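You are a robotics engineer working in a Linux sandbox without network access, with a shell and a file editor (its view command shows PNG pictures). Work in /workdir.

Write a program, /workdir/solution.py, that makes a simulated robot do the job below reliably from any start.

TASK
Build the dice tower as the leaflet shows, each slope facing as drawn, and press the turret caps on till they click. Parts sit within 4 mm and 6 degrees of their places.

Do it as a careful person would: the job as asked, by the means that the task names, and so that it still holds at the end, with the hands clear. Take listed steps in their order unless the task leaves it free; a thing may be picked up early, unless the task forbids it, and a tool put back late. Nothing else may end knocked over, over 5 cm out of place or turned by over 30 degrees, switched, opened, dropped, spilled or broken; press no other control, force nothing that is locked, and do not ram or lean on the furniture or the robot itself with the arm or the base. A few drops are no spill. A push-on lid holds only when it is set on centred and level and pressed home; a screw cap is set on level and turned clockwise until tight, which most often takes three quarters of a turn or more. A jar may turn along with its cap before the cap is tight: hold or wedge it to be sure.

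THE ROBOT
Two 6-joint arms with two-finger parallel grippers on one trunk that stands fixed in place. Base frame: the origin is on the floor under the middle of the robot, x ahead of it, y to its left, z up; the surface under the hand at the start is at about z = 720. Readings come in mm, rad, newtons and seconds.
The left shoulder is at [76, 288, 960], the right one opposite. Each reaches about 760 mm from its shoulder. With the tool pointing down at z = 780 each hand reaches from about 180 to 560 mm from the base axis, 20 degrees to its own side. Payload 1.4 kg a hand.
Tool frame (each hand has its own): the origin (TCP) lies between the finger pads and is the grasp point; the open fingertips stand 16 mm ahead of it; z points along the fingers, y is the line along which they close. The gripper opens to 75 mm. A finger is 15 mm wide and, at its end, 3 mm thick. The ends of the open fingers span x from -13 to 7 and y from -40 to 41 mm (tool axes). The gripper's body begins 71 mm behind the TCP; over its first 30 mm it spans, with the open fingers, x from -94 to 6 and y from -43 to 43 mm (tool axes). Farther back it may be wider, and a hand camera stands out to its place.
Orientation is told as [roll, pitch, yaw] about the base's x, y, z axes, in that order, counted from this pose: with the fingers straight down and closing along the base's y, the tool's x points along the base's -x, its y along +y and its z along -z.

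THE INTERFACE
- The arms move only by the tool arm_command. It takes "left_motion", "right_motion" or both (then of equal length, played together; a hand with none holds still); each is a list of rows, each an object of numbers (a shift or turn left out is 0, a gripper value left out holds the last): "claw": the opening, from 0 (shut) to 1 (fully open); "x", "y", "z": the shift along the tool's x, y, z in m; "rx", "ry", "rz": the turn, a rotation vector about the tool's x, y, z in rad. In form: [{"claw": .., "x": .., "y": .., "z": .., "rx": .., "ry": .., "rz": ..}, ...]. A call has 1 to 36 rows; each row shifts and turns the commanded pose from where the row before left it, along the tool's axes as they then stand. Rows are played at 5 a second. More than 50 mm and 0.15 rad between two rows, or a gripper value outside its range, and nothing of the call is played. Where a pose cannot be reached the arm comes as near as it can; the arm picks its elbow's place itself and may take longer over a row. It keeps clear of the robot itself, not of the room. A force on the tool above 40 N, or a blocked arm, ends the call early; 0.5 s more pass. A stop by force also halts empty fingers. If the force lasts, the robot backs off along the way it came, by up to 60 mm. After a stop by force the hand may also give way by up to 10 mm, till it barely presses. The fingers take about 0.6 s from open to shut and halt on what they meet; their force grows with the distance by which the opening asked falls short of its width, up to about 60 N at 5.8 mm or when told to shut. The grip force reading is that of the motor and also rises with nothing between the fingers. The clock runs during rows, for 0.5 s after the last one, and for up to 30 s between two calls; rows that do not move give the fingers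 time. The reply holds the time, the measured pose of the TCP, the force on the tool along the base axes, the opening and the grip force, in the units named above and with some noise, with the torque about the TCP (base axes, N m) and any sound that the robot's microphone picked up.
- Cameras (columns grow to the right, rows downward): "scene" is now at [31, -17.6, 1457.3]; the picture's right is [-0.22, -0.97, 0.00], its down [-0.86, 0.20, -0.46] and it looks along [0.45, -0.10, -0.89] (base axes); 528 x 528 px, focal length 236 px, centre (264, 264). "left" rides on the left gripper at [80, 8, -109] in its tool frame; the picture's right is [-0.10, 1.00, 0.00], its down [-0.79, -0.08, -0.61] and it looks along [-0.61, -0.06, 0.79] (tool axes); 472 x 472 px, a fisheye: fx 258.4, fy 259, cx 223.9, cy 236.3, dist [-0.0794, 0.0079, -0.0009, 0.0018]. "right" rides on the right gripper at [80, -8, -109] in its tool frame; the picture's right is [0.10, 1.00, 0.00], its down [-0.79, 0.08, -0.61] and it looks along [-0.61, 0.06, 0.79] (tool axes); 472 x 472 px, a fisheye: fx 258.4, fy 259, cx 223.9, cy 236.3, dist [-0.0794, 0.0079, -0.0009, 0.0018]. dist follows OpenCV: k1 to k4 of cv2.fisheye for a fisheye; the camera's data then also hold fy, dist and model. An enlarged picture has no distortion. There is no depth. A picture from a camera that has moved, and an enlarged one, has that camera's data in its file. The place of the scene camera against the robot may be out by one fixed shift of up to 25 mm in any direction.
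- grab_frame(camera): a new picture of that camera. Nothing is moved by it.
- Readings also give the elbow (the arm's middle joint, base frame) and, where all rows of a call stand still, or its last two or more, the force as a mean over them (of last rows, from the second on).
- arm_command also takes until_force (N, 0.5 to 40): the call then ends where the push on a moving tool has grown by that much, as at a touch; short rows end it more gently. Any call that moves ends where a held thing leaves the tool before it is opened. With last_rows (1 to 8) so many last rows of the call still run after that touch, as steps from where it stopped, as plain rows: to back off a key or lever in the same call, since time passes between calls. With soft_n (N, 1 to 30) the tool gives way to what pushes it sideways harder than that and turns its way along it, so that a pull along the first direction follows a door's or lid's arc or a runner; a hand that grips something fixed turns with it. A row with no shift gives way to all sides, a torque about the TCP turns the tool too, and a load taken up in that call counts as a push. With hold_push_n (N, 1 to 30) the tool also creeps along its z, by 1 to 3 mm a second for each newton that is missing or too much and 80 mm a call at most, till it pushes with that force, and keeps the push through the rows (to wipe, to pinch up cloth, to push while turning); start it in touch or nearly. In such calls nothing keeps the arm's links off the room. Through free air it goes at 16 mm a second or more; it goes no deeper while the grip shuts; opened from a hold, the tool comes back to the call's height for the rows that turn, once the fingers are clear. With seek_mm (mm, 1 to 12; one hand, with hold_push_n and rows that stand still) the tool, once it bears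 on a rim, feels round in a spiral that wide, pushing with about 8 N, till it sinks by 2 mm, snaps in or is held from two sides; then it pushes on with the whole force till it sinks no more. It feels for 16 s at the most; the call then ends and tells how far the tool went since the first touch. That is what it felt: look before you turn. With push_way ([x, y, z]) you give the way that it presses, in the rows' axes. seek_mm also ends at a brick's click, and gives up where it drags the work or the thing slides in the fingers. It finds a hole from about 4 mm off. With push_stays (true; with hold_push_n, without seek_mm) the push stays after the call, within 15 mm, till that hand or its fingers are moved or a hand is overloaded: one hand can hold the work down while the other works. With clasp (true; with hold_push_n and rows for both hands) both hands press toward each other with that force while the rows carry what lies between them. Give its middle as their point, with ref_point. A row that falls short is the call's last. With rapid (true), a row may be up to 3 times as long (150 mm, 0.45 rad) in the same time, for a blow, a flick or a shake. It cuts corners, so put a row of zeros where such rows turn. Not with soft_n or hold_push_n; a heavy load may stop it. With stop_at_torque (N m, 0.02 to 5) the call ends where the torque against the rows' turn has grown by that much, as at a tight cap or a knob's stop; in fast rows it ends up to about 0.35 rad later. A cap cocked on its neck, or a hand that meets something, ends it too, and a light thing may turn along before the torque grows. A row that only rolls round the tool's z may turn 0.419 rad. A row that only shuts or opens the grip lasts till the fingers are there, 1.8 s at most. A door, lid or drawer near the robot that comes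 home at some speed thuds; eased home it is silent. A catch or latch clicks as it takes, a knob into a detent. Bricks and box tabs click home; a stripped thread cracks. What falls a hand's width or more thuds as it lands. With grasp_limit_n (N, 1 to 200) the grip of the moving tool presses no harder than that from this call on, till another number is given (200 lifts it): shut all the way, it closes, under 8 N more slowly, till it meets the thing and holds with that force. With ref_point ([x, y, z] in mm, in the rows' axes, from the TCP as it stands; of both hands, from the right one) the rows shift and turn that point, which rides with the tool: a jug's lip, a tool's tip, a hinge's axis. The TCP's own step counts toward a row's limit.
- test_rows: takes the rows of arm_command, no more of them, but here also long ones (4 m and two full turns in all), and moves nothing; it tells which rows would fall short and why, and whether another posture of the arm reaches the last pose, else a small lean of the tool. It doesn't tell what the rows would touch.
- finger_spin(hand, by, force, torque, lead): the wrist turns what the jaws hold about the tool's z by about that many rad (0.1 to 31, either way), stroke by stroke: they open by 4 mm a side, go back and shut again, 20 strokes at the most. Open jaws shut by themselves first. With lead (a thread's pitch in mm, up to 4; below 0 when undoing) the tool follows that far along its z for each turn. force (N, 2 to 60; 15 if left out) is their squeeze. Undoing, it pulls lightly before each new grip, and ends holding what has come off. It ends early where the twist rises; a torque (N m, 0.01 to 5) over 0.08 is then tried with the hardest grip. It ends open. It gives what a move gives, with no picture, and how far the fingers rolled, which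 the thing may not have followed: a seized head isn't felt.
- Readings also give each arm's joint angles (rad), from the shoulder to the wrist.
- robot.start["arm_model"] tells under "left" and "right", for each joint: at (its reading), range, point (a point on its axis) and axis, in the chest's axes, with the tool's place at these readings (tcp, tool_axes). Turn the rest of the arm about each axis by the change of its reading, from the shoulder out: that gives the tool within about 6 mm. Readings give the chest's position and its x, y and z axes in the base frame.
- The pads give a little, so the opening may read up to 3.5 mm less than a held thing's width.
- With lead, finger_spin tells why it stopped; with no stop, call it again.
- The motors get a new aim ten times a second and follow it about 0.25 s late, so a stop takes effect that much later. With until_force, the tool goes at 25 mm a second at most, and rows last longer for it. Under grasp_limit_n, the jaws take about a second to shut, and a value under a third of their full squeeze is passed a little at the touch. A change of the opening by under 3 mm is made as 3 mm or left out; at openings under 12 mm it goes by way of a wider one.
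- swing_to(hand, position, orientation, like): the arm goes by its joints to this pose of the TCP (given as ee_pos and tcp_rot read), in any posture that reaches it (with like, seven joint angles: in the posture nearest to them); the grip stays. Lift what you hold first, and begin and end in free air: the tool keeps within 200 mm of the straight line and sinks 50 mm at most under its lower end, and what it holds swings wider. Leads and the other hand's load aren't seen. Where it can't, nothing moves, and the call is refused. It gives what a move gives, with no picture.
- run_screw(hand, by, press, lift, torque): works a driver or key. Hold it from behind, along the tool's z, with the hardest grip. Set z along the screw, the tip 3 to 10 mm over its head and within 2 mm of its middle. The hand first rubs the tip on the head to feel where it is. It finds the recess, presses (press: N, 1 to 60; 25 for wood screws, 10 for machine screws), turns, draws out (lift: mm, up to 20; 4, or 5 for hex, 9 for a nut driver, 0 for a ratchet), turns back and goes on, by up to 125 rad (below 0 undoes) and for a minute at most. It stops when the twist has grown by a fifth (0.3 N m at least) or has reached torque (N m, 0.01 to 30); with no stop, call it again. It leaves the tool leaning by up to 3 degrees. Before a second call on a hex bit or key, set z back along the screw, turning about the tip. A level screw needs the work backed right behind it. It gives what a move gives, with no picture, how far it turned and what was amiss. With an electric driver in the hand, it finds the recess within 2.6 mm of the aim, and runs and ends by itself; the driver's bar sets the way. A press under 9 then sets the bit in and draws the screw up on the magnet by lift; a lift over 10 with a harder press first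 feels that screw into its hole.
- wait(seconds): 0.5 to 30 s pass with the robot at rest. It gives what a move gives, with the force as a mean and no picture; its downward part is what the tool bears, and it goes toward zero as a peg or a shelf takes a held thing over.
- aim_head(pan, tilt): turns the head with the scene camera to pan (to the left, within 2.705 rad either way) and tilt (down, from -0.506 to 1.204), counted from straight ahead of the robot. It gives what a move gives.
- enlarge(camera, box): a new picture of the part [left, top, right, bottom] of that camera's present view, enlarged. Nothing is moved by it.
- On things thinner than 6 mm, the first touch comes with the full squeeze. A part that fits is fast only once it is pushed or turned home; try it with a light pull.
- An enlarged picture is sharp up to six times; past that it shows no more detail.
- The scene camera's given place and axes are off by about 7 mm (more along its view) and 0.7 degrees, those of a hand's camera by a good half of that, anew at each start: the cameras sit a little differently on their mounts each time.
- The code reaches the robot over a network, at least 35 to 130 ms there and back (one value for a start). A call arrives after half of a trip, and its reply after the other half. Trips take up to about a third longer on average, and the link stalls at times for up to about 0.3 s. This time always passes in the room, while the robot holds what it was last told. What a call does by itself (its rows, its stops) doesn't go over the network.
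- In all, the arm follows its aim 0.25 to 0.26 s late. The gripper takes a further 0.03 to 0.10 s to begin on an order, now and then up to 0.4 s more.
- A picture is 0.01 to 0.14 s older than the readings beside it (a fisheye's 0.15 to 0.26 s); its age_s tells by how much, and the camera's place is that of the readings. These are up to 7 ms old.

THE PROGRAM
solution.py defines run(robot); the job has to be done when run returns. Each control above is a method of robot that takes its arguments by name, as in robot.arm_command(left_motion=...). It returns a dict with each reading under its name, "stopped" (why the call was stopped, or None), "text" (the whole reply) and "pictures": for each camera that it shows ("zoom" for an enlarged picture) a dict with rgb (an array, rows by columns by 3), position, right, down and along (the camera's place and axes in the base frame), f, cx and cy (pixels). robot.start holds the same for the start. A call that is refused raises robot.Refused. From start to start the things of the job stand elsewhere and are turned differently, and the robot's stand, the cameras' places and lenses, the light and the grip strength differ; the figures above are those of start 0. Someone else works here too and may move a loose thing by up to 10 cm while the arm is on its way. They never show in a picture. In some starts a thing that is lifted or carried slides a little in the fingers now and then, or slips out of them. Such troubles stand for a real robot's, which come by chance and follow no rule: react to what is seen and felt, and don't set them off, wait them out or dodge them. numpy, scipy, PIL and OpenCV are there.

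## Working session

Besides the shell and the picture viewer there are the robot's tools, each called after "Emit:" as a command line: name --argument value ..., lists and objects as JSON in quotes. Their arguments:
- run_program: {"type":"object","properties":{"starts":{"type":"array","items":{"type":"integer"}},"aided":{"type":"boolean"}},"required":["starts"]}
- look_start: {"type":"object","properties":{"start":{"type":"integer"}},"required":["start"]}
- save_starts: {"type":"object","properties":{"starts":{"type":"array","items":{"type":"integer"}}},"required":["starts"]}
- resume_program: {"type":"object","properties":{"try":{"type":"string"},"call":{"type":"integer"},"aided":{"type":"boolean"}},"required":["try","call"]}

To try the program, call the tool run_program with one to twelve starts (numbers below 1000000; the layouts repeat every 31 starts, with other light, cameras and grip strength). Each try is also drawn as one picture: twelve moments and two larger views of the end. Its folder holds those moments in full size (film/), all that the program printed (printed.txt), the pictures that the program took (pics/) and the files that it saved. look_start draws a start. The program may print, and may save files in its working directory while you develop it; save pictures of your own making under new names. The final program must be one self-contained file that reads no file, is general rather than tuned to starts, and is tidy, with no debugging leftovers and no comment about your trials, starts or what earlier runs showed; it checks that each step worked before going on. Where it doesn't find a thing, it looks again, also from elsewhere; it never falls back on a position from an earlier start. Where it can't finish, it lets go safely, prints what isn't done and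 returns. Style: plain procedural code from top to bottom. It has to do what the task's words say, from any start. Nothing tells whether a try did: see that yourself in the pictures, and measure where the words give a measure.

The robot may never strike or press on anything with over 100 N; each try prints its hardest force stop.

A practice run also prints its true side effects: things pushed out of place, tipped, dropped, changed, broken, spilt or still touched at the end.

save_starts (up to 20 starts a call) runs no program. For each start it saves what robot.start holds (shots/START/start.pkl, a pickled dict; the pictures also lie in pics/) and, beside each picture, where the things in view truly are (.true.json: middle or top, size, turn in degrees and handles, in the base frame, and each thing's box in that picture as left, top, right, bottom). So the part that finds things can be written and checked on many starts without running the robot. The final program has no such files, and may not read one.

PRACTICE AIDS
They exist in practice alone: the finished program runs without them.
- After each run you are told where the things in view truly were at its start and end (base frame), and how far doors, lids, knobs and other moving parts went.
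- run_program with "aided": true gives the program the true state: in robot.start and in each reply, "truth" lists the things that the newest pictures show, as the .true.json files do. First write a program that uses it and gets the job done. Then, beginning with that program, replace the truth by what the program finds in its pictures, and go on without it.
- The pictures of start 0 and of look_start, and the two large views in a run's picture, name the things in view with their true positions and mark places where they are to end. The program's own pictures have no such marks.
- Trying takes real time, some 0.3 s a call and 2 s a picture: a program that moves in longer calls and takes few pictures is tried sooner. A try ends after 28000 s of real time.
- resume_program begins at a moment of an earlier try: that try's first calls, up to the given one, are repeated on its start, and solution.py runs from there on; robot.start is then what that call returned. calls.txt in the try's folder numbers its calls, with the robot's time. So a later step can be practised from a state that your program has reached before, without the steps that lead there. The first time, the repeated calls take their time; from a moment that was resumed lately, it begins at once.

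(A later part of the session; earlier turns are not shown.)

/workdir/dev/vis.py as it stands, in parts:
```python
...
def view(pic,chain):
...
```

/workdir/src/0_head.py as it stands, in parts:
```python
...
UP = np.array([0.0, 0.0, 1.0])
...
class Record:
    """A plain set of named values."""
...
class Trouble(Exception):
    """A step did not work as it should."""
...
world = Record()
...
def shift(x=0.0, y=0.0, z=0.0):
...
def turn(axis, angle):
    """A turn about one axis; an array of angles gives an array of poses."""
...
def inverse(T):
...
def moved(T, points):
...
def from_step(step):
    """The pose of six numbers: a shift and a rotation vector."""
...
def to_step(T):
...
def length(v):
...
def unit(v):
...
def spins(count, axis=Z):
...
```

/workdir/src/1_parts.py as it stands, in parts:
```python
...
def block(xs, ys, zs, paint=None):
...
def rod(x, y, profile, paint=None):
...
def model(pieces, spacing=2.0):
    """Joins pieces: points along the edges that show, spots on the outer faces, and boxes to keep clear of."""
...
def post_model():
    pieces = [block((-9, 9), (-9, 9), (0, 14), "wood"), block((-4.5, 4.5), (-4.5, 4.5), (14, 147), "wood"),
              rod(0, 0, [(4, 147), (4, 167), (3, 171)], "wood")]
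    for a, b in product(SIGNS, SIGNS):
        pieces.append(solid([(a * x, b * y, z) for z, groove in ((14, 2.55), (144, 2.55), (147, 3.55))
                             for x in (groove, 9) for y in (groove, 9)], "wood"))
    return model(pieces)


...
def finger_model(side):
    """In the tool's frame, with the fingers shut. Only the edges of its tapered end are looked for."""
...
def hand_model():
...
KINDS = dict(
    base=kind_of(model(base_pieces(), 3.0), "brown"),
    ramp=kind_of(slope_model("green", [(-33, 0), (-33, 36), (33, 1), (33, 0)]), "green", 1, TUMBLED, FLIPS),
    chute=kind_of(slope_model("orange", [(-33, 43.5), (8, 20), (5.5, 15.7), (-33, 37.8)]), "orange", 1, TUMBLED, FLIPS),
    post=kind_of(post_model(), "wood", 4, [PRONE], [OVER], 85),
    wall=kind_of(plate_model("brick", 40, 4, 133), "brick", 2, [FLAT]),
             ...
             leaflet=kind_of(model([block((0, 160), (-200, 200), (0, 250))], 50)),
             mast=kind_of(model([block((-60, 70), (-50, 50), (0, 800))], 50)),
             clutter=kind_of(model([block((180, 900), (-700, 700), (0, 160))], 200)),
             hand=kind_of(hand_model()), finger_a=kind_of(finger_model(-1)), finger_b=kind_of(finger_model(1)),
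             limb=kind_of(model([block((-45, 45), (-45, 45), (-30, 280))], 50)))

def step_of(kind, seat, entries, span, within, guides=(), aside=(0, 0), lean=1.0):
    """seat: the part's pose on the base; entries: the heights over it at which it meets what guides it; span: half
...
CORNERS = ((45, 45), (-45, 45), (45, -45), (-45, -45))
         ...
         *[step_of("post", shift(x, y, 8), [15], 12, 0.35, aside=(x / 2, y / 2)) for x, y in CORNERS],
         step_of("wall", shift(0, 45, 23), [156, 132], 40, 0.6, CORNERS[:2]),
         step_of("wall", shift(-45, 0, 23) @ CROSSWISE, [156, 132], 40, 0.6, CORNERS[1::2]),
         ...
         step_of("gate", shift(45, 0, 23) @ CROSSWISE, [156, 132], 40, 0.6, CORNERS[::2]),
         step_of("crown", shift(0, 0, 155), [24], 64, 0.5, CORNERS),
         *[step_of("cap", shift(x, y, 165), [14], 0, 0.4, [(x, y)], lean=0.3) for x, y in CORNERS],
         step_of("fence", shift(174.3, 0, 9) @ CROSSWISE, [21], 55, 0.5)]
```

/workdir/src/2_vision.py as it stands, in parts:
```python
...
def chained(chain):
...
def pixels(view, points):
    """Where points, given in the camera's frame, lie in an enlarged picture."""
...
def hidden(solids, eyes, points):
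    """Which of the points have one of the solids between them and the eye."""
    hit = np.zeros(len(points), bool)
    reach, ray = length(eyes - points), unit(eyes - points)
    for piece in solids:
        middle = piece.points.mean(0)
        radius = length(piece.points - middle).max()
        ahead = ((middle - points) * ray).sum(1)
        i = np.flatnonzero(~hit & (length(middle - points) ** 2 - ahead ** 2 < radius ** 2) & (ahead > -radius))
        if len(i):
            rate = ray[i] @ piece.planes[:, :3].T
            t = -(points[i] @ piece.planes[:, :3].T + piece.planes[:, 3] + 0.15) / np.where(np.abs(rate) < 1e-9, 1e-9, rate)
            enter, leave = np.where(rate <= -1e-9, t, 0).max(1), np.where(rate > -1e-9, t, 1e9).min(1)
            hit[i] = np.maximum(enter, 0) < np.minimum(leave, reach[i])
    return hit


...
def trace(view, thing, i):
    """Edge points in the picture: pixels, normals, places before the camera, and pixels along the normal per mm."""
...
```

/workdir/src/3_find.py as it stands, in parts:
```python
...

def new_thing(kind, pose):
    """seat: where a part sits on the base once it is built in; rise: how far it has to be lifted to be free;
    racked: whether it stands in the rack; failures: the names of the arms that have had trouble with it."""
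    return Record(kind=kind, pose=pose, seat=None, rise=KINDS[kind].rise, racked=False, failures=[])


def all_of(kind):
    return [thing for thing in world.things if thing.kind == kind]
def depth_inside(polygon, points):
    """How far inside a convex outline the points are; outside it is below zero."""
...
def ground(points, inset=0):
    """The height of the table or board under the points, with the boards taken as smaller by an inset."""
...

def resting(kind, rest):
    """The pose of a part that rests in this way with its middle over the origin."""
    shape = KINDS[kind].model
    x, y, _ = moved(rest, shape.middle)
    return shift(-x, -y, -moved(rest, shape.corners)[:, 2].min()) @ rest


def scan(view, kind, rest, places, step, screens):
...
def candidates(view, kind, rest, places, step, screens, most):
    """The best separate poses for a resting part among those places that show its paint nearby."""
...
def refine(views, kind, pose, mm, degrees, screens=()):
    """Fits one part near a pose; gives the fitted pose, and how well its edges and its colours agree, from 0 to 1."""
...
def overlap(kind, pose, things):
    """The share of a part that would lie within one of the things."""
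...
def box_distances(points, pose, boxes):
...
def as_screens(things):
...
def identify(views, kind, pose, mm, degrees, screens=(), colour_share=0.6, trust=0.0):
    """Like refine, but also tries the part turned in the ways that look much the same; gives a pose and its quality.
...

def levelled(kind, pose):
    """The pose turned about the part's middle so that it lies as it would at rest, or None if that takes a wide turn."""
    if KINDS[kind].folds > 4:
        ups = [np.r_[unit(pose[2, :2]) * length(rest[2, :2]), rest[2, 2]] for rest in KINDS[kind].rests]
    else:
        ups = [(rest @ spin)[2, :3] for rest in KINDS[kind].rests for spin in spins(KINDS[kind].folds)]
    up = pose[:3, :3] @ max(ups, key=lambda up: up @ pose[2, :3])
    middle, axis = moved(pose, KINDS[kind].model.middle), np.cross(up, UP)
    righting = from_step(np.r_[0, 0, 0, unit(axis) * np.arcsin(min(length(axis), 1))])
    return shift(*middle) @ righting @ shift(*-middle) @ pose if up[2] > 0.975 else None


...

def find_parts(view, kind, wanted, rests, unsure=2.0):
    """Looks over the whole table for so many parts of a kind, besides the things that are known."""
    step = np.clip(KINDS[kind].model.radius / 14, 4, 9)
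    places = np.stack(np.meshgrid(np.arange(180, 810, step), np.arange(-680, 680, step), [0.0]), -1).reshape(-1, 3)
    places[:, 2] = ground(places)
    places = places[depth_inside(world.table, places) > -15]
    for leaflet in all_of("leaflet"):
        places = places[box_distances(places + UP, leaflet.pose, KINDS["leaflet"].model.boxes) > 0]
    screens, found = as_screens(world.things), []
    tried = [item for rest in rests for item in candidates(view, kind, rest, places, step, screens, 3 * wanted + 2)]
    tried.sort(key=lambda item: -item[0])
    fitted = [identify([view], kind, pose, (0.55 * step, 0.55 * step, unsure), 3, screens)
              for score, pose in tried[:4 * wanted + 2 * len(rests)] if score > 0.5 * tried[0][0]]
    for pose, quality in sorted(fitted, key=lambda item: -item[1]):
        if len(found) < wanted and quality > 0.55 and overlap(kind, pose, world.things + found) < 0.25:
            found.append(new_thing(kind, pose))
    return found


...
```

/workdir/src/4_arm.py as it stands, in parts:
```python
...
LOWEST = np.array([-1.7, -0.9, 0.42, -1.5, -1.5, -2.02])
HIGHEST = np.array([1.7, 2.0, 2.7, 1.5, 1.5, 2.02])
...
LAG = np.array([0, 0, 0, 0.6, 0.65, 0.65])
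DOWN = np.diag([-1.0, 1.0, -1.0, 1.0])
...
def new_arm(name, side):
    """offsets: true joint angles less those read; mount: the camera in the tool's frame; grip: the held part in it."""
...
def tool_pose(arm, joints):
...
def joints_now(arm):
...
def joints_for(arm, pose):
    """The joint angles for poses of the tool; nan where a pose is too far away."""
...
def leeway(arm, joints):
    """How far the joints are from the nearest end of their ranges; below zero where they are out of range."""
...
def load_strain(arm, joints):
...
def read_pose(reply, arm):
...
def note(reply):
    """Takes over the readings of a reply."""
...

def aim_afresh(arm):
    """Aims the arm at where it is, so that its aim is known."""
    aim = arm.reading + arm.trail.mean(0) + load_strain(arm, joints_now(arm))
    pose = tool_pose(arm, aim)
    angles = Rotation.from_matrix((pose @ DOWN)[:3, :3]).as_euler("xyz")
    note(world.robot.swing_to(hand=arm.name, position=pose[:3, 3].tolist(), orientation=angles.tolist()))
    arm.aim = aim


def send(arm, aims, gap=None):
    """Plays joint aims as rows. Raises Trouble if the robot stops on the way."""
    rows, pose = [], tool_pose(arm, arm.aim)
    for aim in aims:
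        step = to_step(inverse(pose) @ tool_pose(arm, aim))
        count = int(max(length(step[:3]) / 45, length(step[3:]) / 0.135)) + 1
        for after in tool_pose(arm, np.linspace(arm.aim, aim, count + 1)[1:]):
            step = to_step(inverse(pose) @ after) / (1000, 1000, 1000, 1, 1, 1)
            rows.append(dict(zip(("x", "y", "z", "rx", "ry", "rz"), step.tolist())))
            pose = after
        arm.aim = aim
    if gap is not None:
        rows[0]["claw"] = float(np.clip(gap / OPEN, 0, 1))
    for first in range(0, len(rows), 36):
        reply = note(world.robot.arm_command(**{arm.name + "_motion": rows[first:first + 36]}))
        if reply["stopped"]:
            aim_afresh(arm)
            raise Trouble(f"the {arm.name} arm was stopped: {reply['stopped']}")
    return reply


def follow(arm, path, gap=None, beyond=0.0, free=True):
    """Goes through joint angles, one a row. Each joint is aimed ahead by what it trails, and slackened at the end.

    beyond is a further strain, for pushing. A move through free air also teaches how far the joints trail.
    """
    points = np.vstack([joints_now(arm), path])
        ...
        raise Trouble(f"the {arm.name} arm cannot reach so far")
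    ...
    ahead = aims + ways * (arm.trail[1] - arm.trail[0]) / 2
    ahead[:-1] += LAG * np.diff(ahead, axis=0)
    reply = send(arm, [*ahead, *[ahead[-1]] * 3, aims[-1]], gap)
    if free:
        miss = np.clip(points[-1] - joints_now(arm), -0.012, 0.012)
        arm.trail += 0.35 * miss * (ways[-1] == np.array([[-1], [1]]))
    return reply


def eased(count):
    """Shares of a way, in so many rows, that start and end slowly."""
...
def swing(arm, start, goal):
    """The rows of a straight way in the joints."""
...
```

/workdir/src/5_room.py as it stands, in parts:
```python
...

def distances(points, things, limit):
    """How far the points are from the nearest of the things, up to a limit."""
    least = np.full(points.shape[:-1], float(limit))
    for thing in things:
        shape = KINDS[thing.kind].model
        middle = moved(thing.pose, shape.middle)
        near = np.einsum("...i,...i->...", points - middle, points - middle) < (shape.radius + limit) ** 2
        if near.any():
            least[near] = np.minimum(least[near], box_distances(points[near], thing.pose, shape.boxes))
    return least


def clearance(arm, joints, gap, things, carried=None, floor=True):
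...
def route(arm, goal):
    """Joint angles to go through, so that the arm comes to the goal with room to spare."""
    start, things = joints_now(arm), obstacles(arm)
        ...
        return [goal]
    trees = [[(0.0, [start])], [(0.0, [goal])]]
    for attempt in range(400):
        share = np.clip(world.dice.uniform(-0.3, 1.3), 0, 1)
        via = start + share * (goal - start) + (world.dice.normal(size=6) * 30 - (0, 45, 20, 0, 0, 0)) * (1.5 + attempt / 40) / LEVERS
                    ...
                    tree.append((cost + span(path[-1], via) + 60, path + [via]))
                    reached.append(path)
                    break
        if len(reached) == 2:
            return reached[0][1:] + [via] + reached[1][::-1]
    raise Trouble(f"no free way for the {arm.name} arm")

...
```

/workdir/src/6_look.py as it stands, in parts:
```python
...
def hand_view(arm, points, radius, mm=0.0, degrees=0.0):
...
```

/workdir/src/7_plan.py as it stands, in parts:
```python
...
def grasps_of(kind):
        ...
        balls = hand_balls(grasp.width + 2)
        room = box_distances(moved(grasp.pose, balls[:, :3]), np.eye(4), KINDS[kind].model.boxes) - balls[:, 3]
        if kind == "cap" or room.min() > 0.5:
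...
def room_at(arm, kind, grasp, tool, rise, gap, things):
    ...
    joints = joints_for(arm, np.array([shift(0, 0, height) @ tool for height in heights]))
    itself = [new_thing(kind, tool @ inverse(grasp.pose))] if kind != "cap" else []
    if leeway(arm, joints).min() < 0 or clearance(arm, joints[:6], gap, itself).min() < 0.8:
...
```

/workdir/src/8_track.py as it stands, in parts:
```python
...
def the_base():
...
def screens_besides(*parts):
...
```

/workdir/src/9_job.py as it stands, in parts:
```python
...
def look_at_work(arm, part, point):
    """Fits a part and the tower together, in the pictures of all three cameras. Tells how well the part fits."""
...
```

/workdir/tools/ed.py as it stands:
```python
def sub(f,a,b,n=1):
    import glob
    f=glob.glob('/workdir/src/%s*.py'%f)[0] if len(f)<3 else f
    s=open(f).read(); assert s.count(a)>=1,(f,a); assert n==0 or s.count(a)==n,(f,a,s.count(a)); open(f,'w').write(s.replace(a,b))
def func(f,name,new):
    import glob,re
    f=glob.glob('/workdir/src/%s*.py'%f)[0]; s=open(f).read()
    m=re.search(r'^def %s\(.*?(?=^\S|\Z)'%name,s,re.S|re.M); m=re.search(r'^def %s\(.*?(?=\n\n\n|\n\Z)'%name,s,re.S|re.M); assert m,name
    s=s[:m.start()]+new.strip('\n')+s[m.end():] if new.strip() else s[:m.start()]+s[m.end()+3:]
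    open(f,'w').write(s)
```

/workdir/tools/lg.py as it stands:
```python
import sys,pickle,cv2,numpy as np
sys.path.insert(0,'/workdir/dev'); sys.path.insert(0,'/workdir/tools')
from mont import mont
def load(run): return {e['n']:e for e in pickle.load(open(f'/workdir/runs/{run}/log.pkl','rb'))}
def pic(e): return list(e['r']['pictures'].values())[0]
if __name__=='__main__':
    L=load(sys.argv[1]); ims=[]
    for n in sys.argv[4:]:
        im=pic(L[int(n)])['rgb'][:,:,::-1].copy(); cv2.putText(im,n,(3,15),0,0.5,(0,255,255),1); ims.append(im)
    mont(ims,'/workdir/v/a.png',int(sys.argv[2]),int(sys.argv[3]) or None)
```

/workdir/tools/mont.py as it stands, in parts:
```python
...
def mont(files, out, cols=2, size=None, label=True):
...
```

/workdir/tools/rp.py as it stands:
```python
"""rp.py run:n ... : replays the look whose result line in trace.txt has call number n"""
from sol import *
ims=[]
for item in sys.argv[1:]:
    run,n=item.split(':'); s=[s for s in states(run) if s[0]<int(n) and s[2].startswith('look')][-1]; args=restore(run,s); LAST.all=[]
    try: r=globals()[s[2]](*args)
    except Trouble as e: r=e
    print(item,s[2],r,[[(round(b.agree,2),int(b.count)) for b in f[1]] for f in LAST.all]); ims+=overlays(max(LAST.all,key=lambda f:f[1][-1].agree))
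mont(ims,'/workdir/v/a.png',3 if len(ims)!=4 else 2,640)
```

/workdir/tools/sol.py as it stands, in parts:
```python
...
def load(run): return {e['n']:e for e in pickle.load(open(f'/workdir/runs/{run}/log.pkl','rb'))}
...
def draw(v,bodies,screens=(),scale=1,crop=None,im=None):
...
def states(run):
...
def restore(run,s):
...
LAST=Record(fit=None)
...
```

```bash
cd /workdir/tools && python3 - <<'E'
from ed import *
sub('1','''block((-4.5, 4.5), (-4.5, 4.5), (14, 147), "wood"),
              rod(0, 0, [(4, 147), (4, 167), (3, 171)], "wood")]''','''block((-4.5, 4.5), (-4.5, 4.5), (14, 150), "wood"),
              rod(0, 0, [(4, 150), (4, 167), (3, 171)], "wood")]''')
sub('1','((14, 2.55), (144, 2.55), (147, 3.55))','((14, 2.55), (147, 2.55), (150, 3.55))')
sub('2','''            hit[i] = np.maximum(enter, 0) < np.minimum(leave, reach[i])''','''            hit[i] = (np.maximum(enter, 0) < leave) & (leave < reach[i])''')
sub('2','''"""Which of the points have one of the solids between them and the eye."""''','''"""Which of the points have one of the solids between them and the eye. A solid around the eye doesn't count."""''')
E
cat meas.py | head -40; grep "look_at" ../runs/016_start1/trace.txt | awk '$1>=290 && $1<=337' | cut -c1-150; python3 rp.py 016_start1:319 016_start1:337 | cut -c1-300
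```

```text
import sys; sys.path.insert(0,'/workdir/tools')
from lg import *
from vis import *
import vis
from scipy.optimize import least_squares
np.set_printoptions(linewidth=200,suppress=True,precision=3)
def pnp(c,C,pts,uv):
    """camera pose from clicked points"""
    f=lambda x: np.r_[(project(c,apply(inv(C@pose(rot(x[3:]),x[:3])),pts))-np.array(uv)).ravel(),x[:3]*0.01,x[3:]]
    x=least_squares(f,np.zeros(6)).x; return C@pose(rot(x[3:]),x[:3])
def fit_shape(make,par,views,chain,free=None,reaches=(4,3,2,2,2),screens=(),sig=3.0):
    """joint fit of shape numbers and of each view's first link"""
    names=free or list(par); par=dict(par); p0=dict(par)
    for reach in reaches:
        sh=make(**par); n=len(names); H=np.zeros((n+6*len(views),)*2); b=np.zeros(len(H))
        dP=[]
        for nm in names:
            s2=make(**{**par,nm:par[nm]+0.01})
            from scipy.spatial import cKDTree
            j=cKDTree(np.c_[s2.P,s2.A+s2.B]).query(np.c_[sh.P,sh.A+sh.B])[1]; d=(s2.P[j]-sh.P)*100; d[np.abs(d).max(1)>3]=0; dP.append(d)
        dP=np.stack(dP,-1); rs=[]
        for k,v in enumerate(views):
            body=(sh,chain); i=seen_edges(v,body,[body]+list(screens)); u,nn,X,g=trace(v,body,i); d,s=nearest_edge(v,u,nn,reach)
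            D=inv(chain_pose(v.chain))@chain_pose(chain)
            J=np.zeros((len(i),len(H))); J[:,:n]=np.einsum('ni,nij->nj',g@D[:3,:3],dP[i]); J[:,n+6*k:n+6*k+6]=-np.c_[g,np.cross(X,g)]
            w=np.clip((s-0.015)/0.08,0,1)/(1+(d/(0.4*reach))**2)**2; H+=J.T@(J*w[:,None]); b+=J.T@(w*d); rs.append((np.sqrt((w*d*d).sum()/w.sum()),((abs(d)<.9)&(s>.03)).mean()))
        H[np.arange(len(H)),np.arange(len(H))]+=np.r_[np.ones(n)/sig**2,np.tile([1e-2]*3+[100]*3,len(views))]
        x=np.linalg.solve(H,b)
        for k,nm in enumerate(names): par[nm]+=x[k]
        for k,v in enumerate(views): nudge(v.chain[-1],x[n+6*k:n+6*k+6])
    sd=np.sqrt(np.diag(np.linalg.inv(H)))[:n]
    print(' '.join(f'{nm}={par[nm]:.2f}({s:.2f})' for nm,s in zip(names,sd))); print(np.round(rs,2).tolist())
    return par
 292  563.0   = look_at_work 86/1583 91/665 93/978 90/573 90/1380 d [0.8 1.0 0.2][0.3 0.3 -1.1] in base [45.2 45.1 7.9 0.0 0.1 89.1] cpu 0.7 vs truth 
 296  577.4   = look_at_part True q 0.83 [-0.0 -3.2 4.6][-0.5 0.3 0.2] tilt 0.6 vs truth [-8.9 -2.8 5.1]
 299  582.5   = look_at_part True q 0.84 [0.6 -0.1 -3.0][-0.1 -0.4 -0.1] tilt 0.6 vs truth [-8.9 -2.9 2.1]
 305  592.4   = look_at_part True q 0.86 [1.6 0.1 -0.0][0.1 -0.8 0.3] tilt 0.3 vs truth [-8.3 -2.1 2.1]
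 307  600.3   = look_at_part True q 0.81 [0.1 -0.0 0.0][-0.0 -0.1 0.0] tilt 1.2 vs truth [-8.8 -1.0 -1.7]
 312  610.4    = look_at_work 90/888 90/1096 95/513 94/832 84/462 92/624 d [-0.0 -0.6 0.3][-0.4 0.0 -0.2] in base [-67.6 73.0 98.2 0.5 -1.1 90.4] cpu 
 319  619.2    = look_at_work 89/762 96/571 94/516 93/822 91/370 90/999 d [0.1 -0.0 1.1][-0.0 -0.0 -0.1] in base [-44.4 46.2 27.0 0.1 -0.4 90.9] cpu 0
 337  645.8   = look_at_work 86/1023 88/1067 90/503 95/883 91/360 85/1527 d [-0.2 1.5 2.5][0.2 -0.0 0.1] in base [-44.7 45.3 11.1 0.0 0.0 90.1] cpu 0.
016_start1:319 look_at_work 0.903096903096903 [[(np.float64(0.9), 759), (np.float64(0.97), 558), (np.float64(0.94), 517), (np.float64(0.93), 814), (np.float64(0.9), 372), (np.float64(0.9), 1001)]]
016_start1:337 look_at_work 0.8591269841269841 [[(np.float64(0.86), 1020), (np.float64(0.9), 1085), (np.float64(0.9), 476), (np.float64(0.95), 857), (np.float64(0.93), 358), (np.float64(0.86), 1512)]]
```

View /workdir/v/a.png

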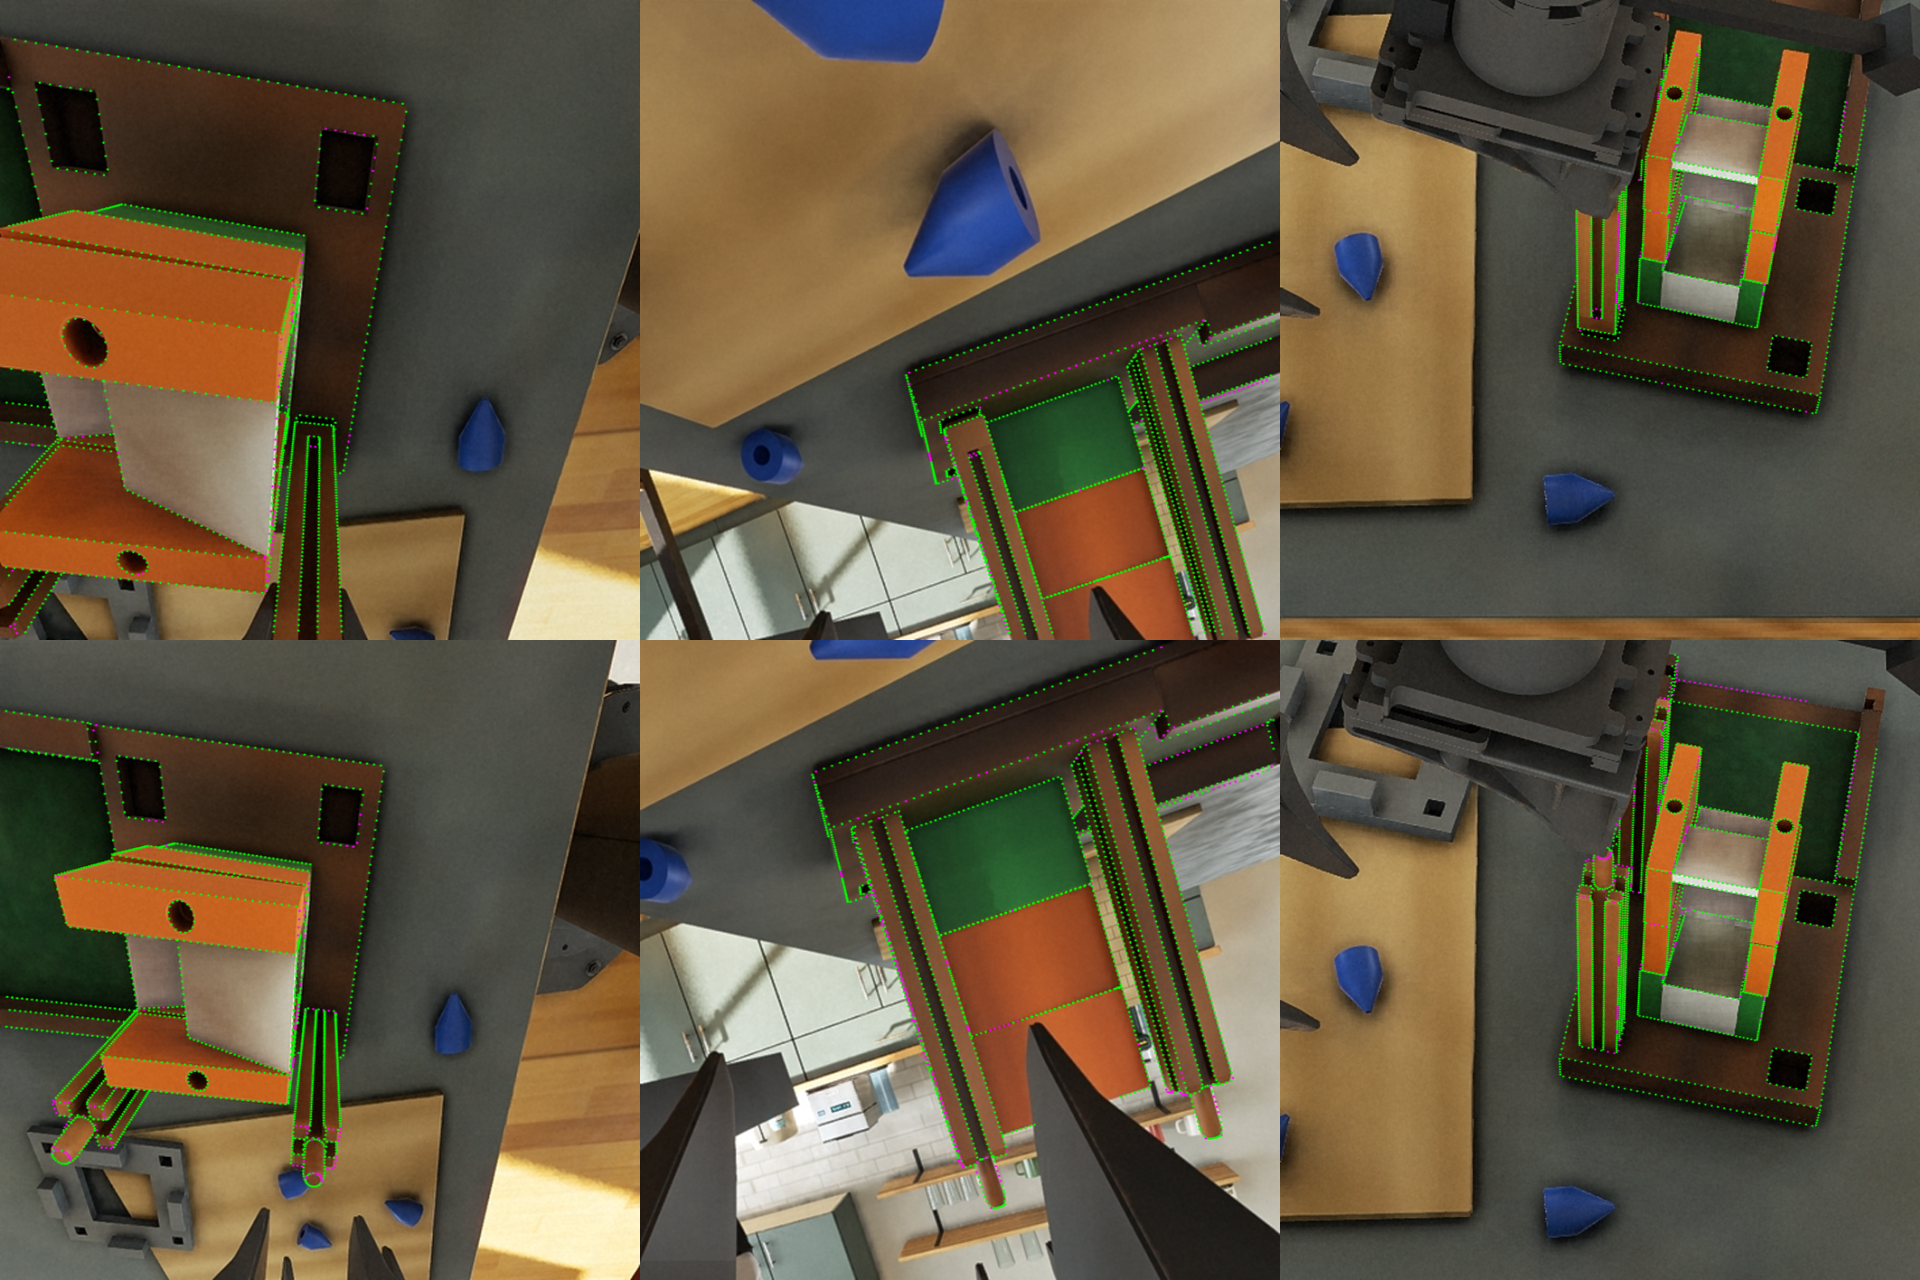

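```bash
cd /workdir/tools && cat > /tmp/z.py <<'E'
import sys; sys.path.insert(0,'/workdir/tools')
from sol import *
def crop(v,bodies,screens,point,r,scale,over=True):
    u=pixels(v,moved(inverse(chained(v.chain)),point)); d=length(point-chained(v.chain)[:3,3]); h=int(v.f*r/d*scale)
    im=draw(v,bodies if over else [],screens,scale); c=((u+.5)*scale).astype(int); im=cv2.copyMakeBorder(im,h,h,h,h,0)
    return im[c[1]:c[1]+2*h,c[0]:c[0]+2*h]
ims=[]
for run,n in (('016_start1',337),('016_start5',363)):
    s=[s for s in states(run) if s[0]<n and s[2].startswith('look')][-1]; args=restore(run,s); look_at_work(*args)
    views,bodies,screens=LAST.fit; print(to_step(inverse(the_base().pose)@args[1].pose))
    for v in views:
        for over in (0,1): ims.append(crop(v,bodies,screens,moved(args[1].pose,(0,0,155)),26,5,over))
mont(ims,'/workdir/v/a.png',6,320)
E
python3 /tmp/z.py
```

```text
[-44.72  45.27   8.05   0.     0.     1.57]
[ 44.93 -44.73   8.32   0.    -0.     1.57]
```

View /workdir/v/a.png

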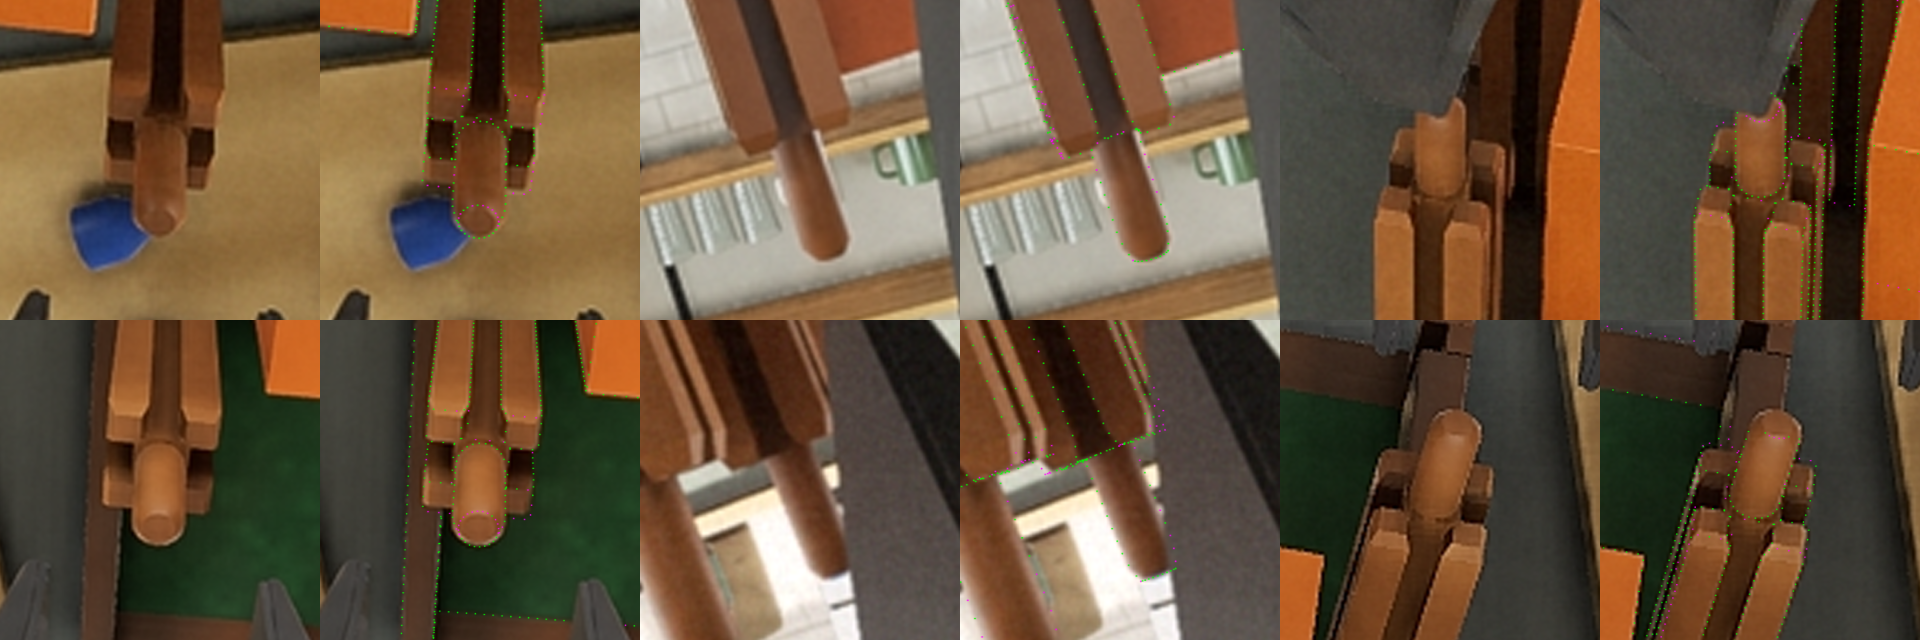

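```bash
cd /workdir && cat > /tmp/s4.py <<'E'
import sys,re; sys.path.insert(0,'/workdir/tools')
from sol import *
for st in (0,1,3,4,5,8):
    m=[(max(abs(float(x)) for x in re.findall(r'\[([^\]]*)\]',l)[1].split()),l.split()[0]) for l in open(f'/workdir/runs/016_start{st}/trace.txt') if ' . ' in l and 'miss' in l]
    print(st,len(m),np.percentile([a for a,_ in m],[50,90,99]),sorted(m)[-5:])
_id=identify
for st in (0,1,3,4,5,8,9):
    run=f'016_start{st}'; out=[]
    for s in states(run):
        if s[2]=='look_at_part':
            args=restore(run,s)
            if args[1].kind in('ramp','chute') and len(args)>5:
                arm,part=args[:2]; view=hand_view(arm,moved(part.pose,KINDS[part.kind].model.corners),18); sc=screens_besides(part)
                fits=[refine([view],part.kind,part.pose,4,3,sc)]; fits+=[refine([view],part.kind,fits[0][0]@f,1.5,1.5,sc) for f in KINDS[part.kind].lookalikes]
                q=[e*(0.75+0.25*c) for _,e,c in fits]; out.append('%s %.2f/%.2f'%(part.kind[0],q[0],max(q[1:])))
    print(st,' '.join(out[:9]))
E
python3 /tmp/s4.py
```

```text
Traceback (most recent call last):
  File "/tmp/s4.py", line 5, in <module>
    print(st,len(m),np.percentile([a for a,_ in m],[50,90,99]),sorted(m)[-5:])
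                    ~~~~~~~~~~~~~^^^^^^^^^^^^^^^^^^^^^^^^^^^^^
IndexError: index -1 is out of bounds for axis 0 with size 0
```

```bash
cd /workdir && python3 - <<'E'
s=open('/tmp/s4.py').read()
a=s.index('for st in (0,1,3,4,5,8):'); b=s.index('_id=')
s=s[:a]+'''for st in (0,1,3,4,5,8):
    R=[r for r in pickle.load(open(f'/workdir/runs/016_start{st}/readings.pkl','rb')) if r[1]=='arm_command']; arms=[new_arm('left',1),new_arm('right',-1)]
    m=[(round(max(np.abs(joints_for(a,read_pose(r[2],a))-q).max() for a,q in zip(arms,r[3]) if q is not None),3),r[0]) for r in R]
    print(st,len(m),np.percentile([a for a,_ in m],[50,90,99])*1e3,[(float(a),n) for a,n in sorted(m)[-4:]])
'''+s[b:]
open('/tmp/s4.py','w').write(s)
E
python3 /tmp/s4.py
```

```text
0 456 [ 14.    47.   106.35] [(0.111, 159), (0.116, 567), (0.118, 221), (0.268, 92)]
1 903 [15. 47. 68.] [(0.083, 129), (0.084, 511), (0.084, 538), (0.084, 727)]
3 202 [ 14.    32.6  253.45] [(0.199, 63), (0.254, 200), (0.406, 73), (0.995, 261)]
4 144 [ 14.    43.7  637.93] [(0.227, 189), (0.61, 81), (0.659, 52), (1.241, 128)]
5 577 [12.   20.   74.24] [(0.196, 50), (0.214, 18), (0.321, 96), (0.624, 105)]
8 240 [11.   37.   94.44] [(0.092, 224), (0.096, 216), (0.108, 103), (0.115, 221)]
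0 c 0.83/0.69 r 0.93/0.75 c 0.76/0.65 c 0.90/0.73
1 r 0.90/0.78 r 0.86/0.71 c 0.91/0.78 c 0.90/0.78
3 r 0.85/0.74 r 0.87/0.74 c 0.87/0.68 c 0.90/0.64 c 0.89/0.70
4 r 0.82/0.72 r 0.27/0.27 r 0.26/0.26 r 0.25/0.22 r 0.27/0.28 r 0.22/0.20 r 0.26/0.29
5 r 0.89/0.75 r 0.83/0.72 c 0.85/0.73 c 0.79/0.67 c 0.84/0.71
8 r 0.89/0.78 r 0.93/0.72 c 0.84/0.68 c 0.81/0.68 c 0.77/0.72 c 0.86/0.70
9 c 0.83/0.72 c 0.84/0.74 c 0.84/0.72 c 0.84/0.71 c 0.84/0.72 c 0.85/0.74 c 0.87/0.72
```

```bash
cd /workdir && cp -r src /tmp/src_016 && cd tools && python3 - <<'E'
from ed import *
# ---- parts
sub('1','rod(0, 0, [(4, 150), (4, 167), (3, 171)], "wood")]','rod(0, 0, [(4, 150), (4, 168.5), (2.3, 171)], "wood")]')
sub('1','''for z, groove in ((14, 2.55), (147, 2.55), (150, 3.55))
                             for x in (groove, 9) for y in (groove, 9)], "wood"))''','''for z, *sides in ((14, 2.55, 9), (147, 2.55, 9), (150, 3.55, 8.3))
                             for x in sides for y in sides], "wood"))''')
func('1','kind_of','''
def kind_of(shape, paint=None, folds=1, rests=(), lookalikes=(), rise=55, berth=0):
    """folds: how many turns about its z look the same; rests: how it may lie other than upright; lookalikes: turns
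    about its middle that leave its outline much the same; rise: how far the hand has to go up to be clear of it;
    berth: the further room that an arm has to leave around it."""
    about = shift(*shape.middle)
    return Record(model=shape, paint=paint, folds=folds, rests=[np.eye(4), *rests], rise=rise, berth=berth,
                  lookalikes=[about @ flip @ inverse(about) for flip in lookalikes])
''')
sub('1','''mast=kind_of(model([block((-60, 70), (-50, 50), (0, 800))], 50)),''','''mast=kind_of(model([block((-60, 70), (-50, 50), (0, 800))], 50), berth=25),''')
sub('1','''hand=kind_of(hand_model()), finger_a=kind_of(finger_model(-1)), finger_b=kind_of(finger_model(1)),
             limb=kind_of(model([block((-45, 45), (-45, 45), (-30, 280))], 50)))''','''hand=kind_of(hand_model(), berth=25),
             finger_a=kind_of(finger_model(-1), berth=25), finger_b=kind_of(finger_model(1), berth=25),
             limb=kind_of(model([block((-45, 45), (-45, 45), (-30, 280))], 50), berth=25))''')
sub('1','[156, 132]','[156, 135]',4)
sub('1','step_of("crown", shift(0, 0, 155), [24], 64, 0.5, CORNERS)','step_of("crown", shift(0, 0, 158), [21], 55, 0.75, CORNERS)')
sub('1','step_of("cap", shift(x, y, 165), [14], 0, 0.4, [(x, y)], lean=0.3)','step_of("cap", shift(x, y, 168), [11], 0, 0.55, [(x, y)], lean=0.3)')
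# ---- finding
func('3','new_thing','''
def new_thing(kind, pose):
    """step and seat: the step that has built a part in, and where it sits on the base; rise: how far it has to be
    lifted to be free; racked: whether it stands in the rack; sure: whether its pose is known well enough to take it;
    failures: the names of the arms that have had trouble with it."""
    return Record(kind=kind, pose=pose, step=None, seat=None, rise=KINDS[kind].rise, racked=False, sure=True, failures=[])
''')
func('3','resting','''
def resting(kind, rest):
    """The pose of a part that rests in this way with its middle over the origin. A rest's height leaves a gap under it."""
    shape = KINDS[kind].model
    x, y, _ = moved(rest, shape.middle)
    return shift(-x, -y, rest[2, 3] - moved(rest, shape.corners)[:, 2].min()) @ rest
''')
func('3','levelled','''
def levelled(kind, pose, most=0.22):
    """The pose turned about the part's middle so that it lies as it would at rest, or None if that takes a wider turn."""
    if KINDS[kind].folds > 4:
        ups = [np.r_[unit(pose[2, :2]) * length(rest[2, :2]), rest[2, 2]] for rest in KINDS[kind].rests]
    else:
        ups = [(rest @ spin)[2, :3] for rest in KINDS[kind].rests for spin in spins(KINDS[kind].folds)]
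    up = pose[:3, :3] @ max(ups, key=lambda up: up @ pose[2, :3])
    middle, axis = moved(pose, KINDS[kind].model.middle), np.cross(up, UP)
    righting = from_step(np.r_[0, 0, 0, unit(axis) * np.arcsin(min(length(axis), 1))])
    return shift(*middle) @ righting @ shift(*-middle) @ pose if up[2] > np.cos(most) else None
''')
func('3','settled','''
def settled(kind, pose, mm=10):
    """The pose at which a part rests on the table or on a board, if one is within so many mm of the given pose."""
    level = levelled(kind, pose, min(mm / KINDS[kind].model.radius, 0.22))
    if level is None:
        return pose
    if KINDS[kind].folds > 4:
        level = level @ turn(Z, np.arctan2(level[2, 1], level[2, 0]))
    corners = moved(level, KINDS[kind].model.corners)
    drop = corners[:, 2].min() - ground(corners.mean(0))
    return shift(0, 0, -drop) @ level if abs(drop) < mm else pose
''')
func('3','find_parts','''
def find_parts(view, kind, wanted, rests, unsure=2.0, good=0.55):
    """Looks over the whole table for so many parts of a kind, besides the things that are known."""
    step = np.clip(KINDS[kind].model.radius / 14, 4, 9)
    places = np.stack(np.meshgrid(np.arange(160, 810, step), np.arange(-680, 680, step), [0.0]), -1).reshape(-1, 3)
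    places[:, 2] = ground(places)
    local = moved(inverse(chained(view.chain)), places)
    pictured = (np.abs(pixels(view, local) / view.size - 0.5) < 0.5).all(1) & (local[:, 2] > 2 * KINDS[kind].model.radius)
    places = places[pictured & (depth_inside(world.table, places) > -15)]
    for leaflet in all_of("leaflet"):
        places = places[box_distances(places + UP, leaflet.pose, KINDS["leaflet"].model.boxes) > 0]
    screens, found = as_screens(world.things), []
    tried = [item for rest in rests for item in candidates(view, kind, rest, places, step, screens, 3 * wanted + 2)]
    tried.sort(key=lambda item: -item[0])
    fitted = [identify([view], kind, pose, (0.55 * step, 0.55 * step, unsure), max(unsure / 2, 3), screens)
              for score, pose in tried[:4 * wanted + min(2 * len(rests), 24)] if score > 0.5 * tried[0][0]]
    for pose, quality in sorted(fitted, key=lambda item: -item[1]):
        if len(found) < wanted and quality > good and overlap(kind, pose, world.things + world.mirages + found) < 0.25:
            found.append(new_thing(kind, pose))
    return found
''')
sub('3','max(unsure / 2, 3), screens)','3, screens)')
# ---- arms
func('4','aim_afresh','''
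def aim_afresh(arm):
    """Aims the arm at where it is, so that its aim is known."""
    aim = arm.reading + arm.trail.mean(0) + load_strain(arm, joints_now(arm))
    pose = tool_pose(arm, aim)
    angles = Rotation.from_matrix((pose @ DOWN)[:3, :3]).as_euler("xyz")
    try:
        note(world.robot.swing_to(hand=arm.name, position=pose[:3, 3].tolist(), orientation=angles.tolist()))
        arm.aim = aim
    except world.robot.Refused:
        arm.aim = arm.reading
''')
sub('4','''        if reply["stopped"]:
            aim_afresh(arm)
            raise Trouble(f"the {arm.name} arm was stopped: {reply['stopped']}")''','''        if reply["stopped"] or "out of reach" in reply["text"]:
            aim_afresh(arm)
            raise Trouble(f"the {arm.name} arm was stopped: {reply['stopped'] or 'out of reach'}")''')
sub('4','''    if free:
        miss = np.clip(points[-1] - joints_now(arm), -0.012, 0.012)
        arm.trail += 0.35 * miss * (ways[-1] == np.array([[-1], [1]]))
    return reply''','''    if free:
        miss = points[-1] - joints_now(arm)
        if np.abs(miss).max() > 0.12:
            aim_afresh(arm)
            raise Trouble(f"something holds the {arm.name} arm back")
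        arm.trail += 0.35 * np.clip(miss, -0.012, 0.012) * (ways[-1] == np.array([[-1], [1]]))
    return reply''')
sub('4','''    ahead[:-1] += LAG * np.diff(ahead, axis=0)
    reply = send(arm, [*ahead, *[ahead[-1]] * 3, aims[-1]], gap)''','''    ahead[:-1] += LAG * np.diff(ahead, axis=0)
    reply = send(arm, np.clip([*ahead, *[ahead[-1]] * 3, aims[-1]], LOWEST - 0.025, HIGHEST + 0.025), gap)''')
sub('4','''    """Plays joint aims as rows. Raises Trouble if the robot stops on the way."""''','''    """Plays joint aims as rows. Raises Trouble if the robot stops or falls short on the way."""''')
# ---- room
func('5','distances','''
def distances(points, things, limit):
    """How far the points are from the nearest of the things, up to a limit."""
    least = np.full(points.shape[:-1], float(limit))
    for thing in things:
        shape, berth = KINDS[thing.kind].model, KINDS[thing.kind].berth
        middle = moved(thing.pose, shape.middle)
        near = np.einsum("...i,...i->...", points - middle, points - middle) < (shape.radius + berth + limit) ** 2
        if near.any():
            least[near] = np.minimum(least[near], box_distances(points[near], thing.pose, shape.boxes) - berth)
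    return least
''')
sub('5','''    trees = [[(0.0, [start])], [(0.0, [goal])]]
    for attempt in range(400):
''','''    trees, ways = [[(0.0, [start])], [(0.0, [goal])]], []
    for attempt in range(600):
        if len(ways) * attempt > 200:
            break
''')
sub('5','''                    reached.append(path)
                    break
        if len(reached) == 2:
            return reached[0][1:] + [via] + reached[1][::-1]
    raise Trouble(f"no free way for the {arm.name} arm")''','''                    reached.append(tree[-1])
                    break
        if len(reached) == 2:
            ways.append((reached[0][0] + reached[1][0], reached[0][1][1:-1] + reached[1][1][::-1]))
    if not ways:
        raise Trouble(f"no free way for the {arm.name} arm")
    return min(ways, key=lambda way: way[0])[1]''')
sub('5','"""Joint angles to go through, so that the arm comes to the goal with room to spare."""','"""Joint angles to go through, so that the arm comes to the goal by a short way with room to spare."""')
func('5','travel','''
def travel(arm, goal):
    if leeway(arm, goal) < -0.015:
        raise Trouble(f"the {arm.name} arm cannot reach so far")
    stops = [joints_now(arm), *route(arm, goal)]
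    follow(arm, np.vstack([swing(arm, a, b) for a, b in zip(stops, stops[1:])]))
''')
E
grep -n "gap" ../src/4_arm.py | head -20; grep -n "follow(.*gap\|gap=" ../src/*.py | head
```

```text
23:                  mount=None, reading=None, aim=None, gap=OPEN, held=None, grip=None)
101:        arm.reading, arm.gap = joints_for(arm, read_pose(reply, arm)), reply[arm.name + "_finger_gap"]
119:def send(arm, aims, gap=None):
130:    if gap is not None:
131:        rows[0]["claw"] = float(np.clip(gap / OPEN, 0, 1))
140:def follow(arm, path, gap=None, beyond=0.0, free=True):
152:    reply = send(arm, np.clip([*ahead, *[ahead[-1]] * 3, aims[-1]], LOWEST - 0.025, HIGHEST + 0.025), gap)
187:def set_fingers(arm, gap):
188:    send(arm, [arm.aim] * 4, gap)
../src/4_arm.py:23:                  mount=None, reading=None, aim=None, gap=OPEN, held=None, grip=None)
../src/4_arm.py:119:def send(arm, aims, gap=None):
../src/4_arm.py:140:def follow(arm, path, gap=None, beyond=0.0, free=True):
```

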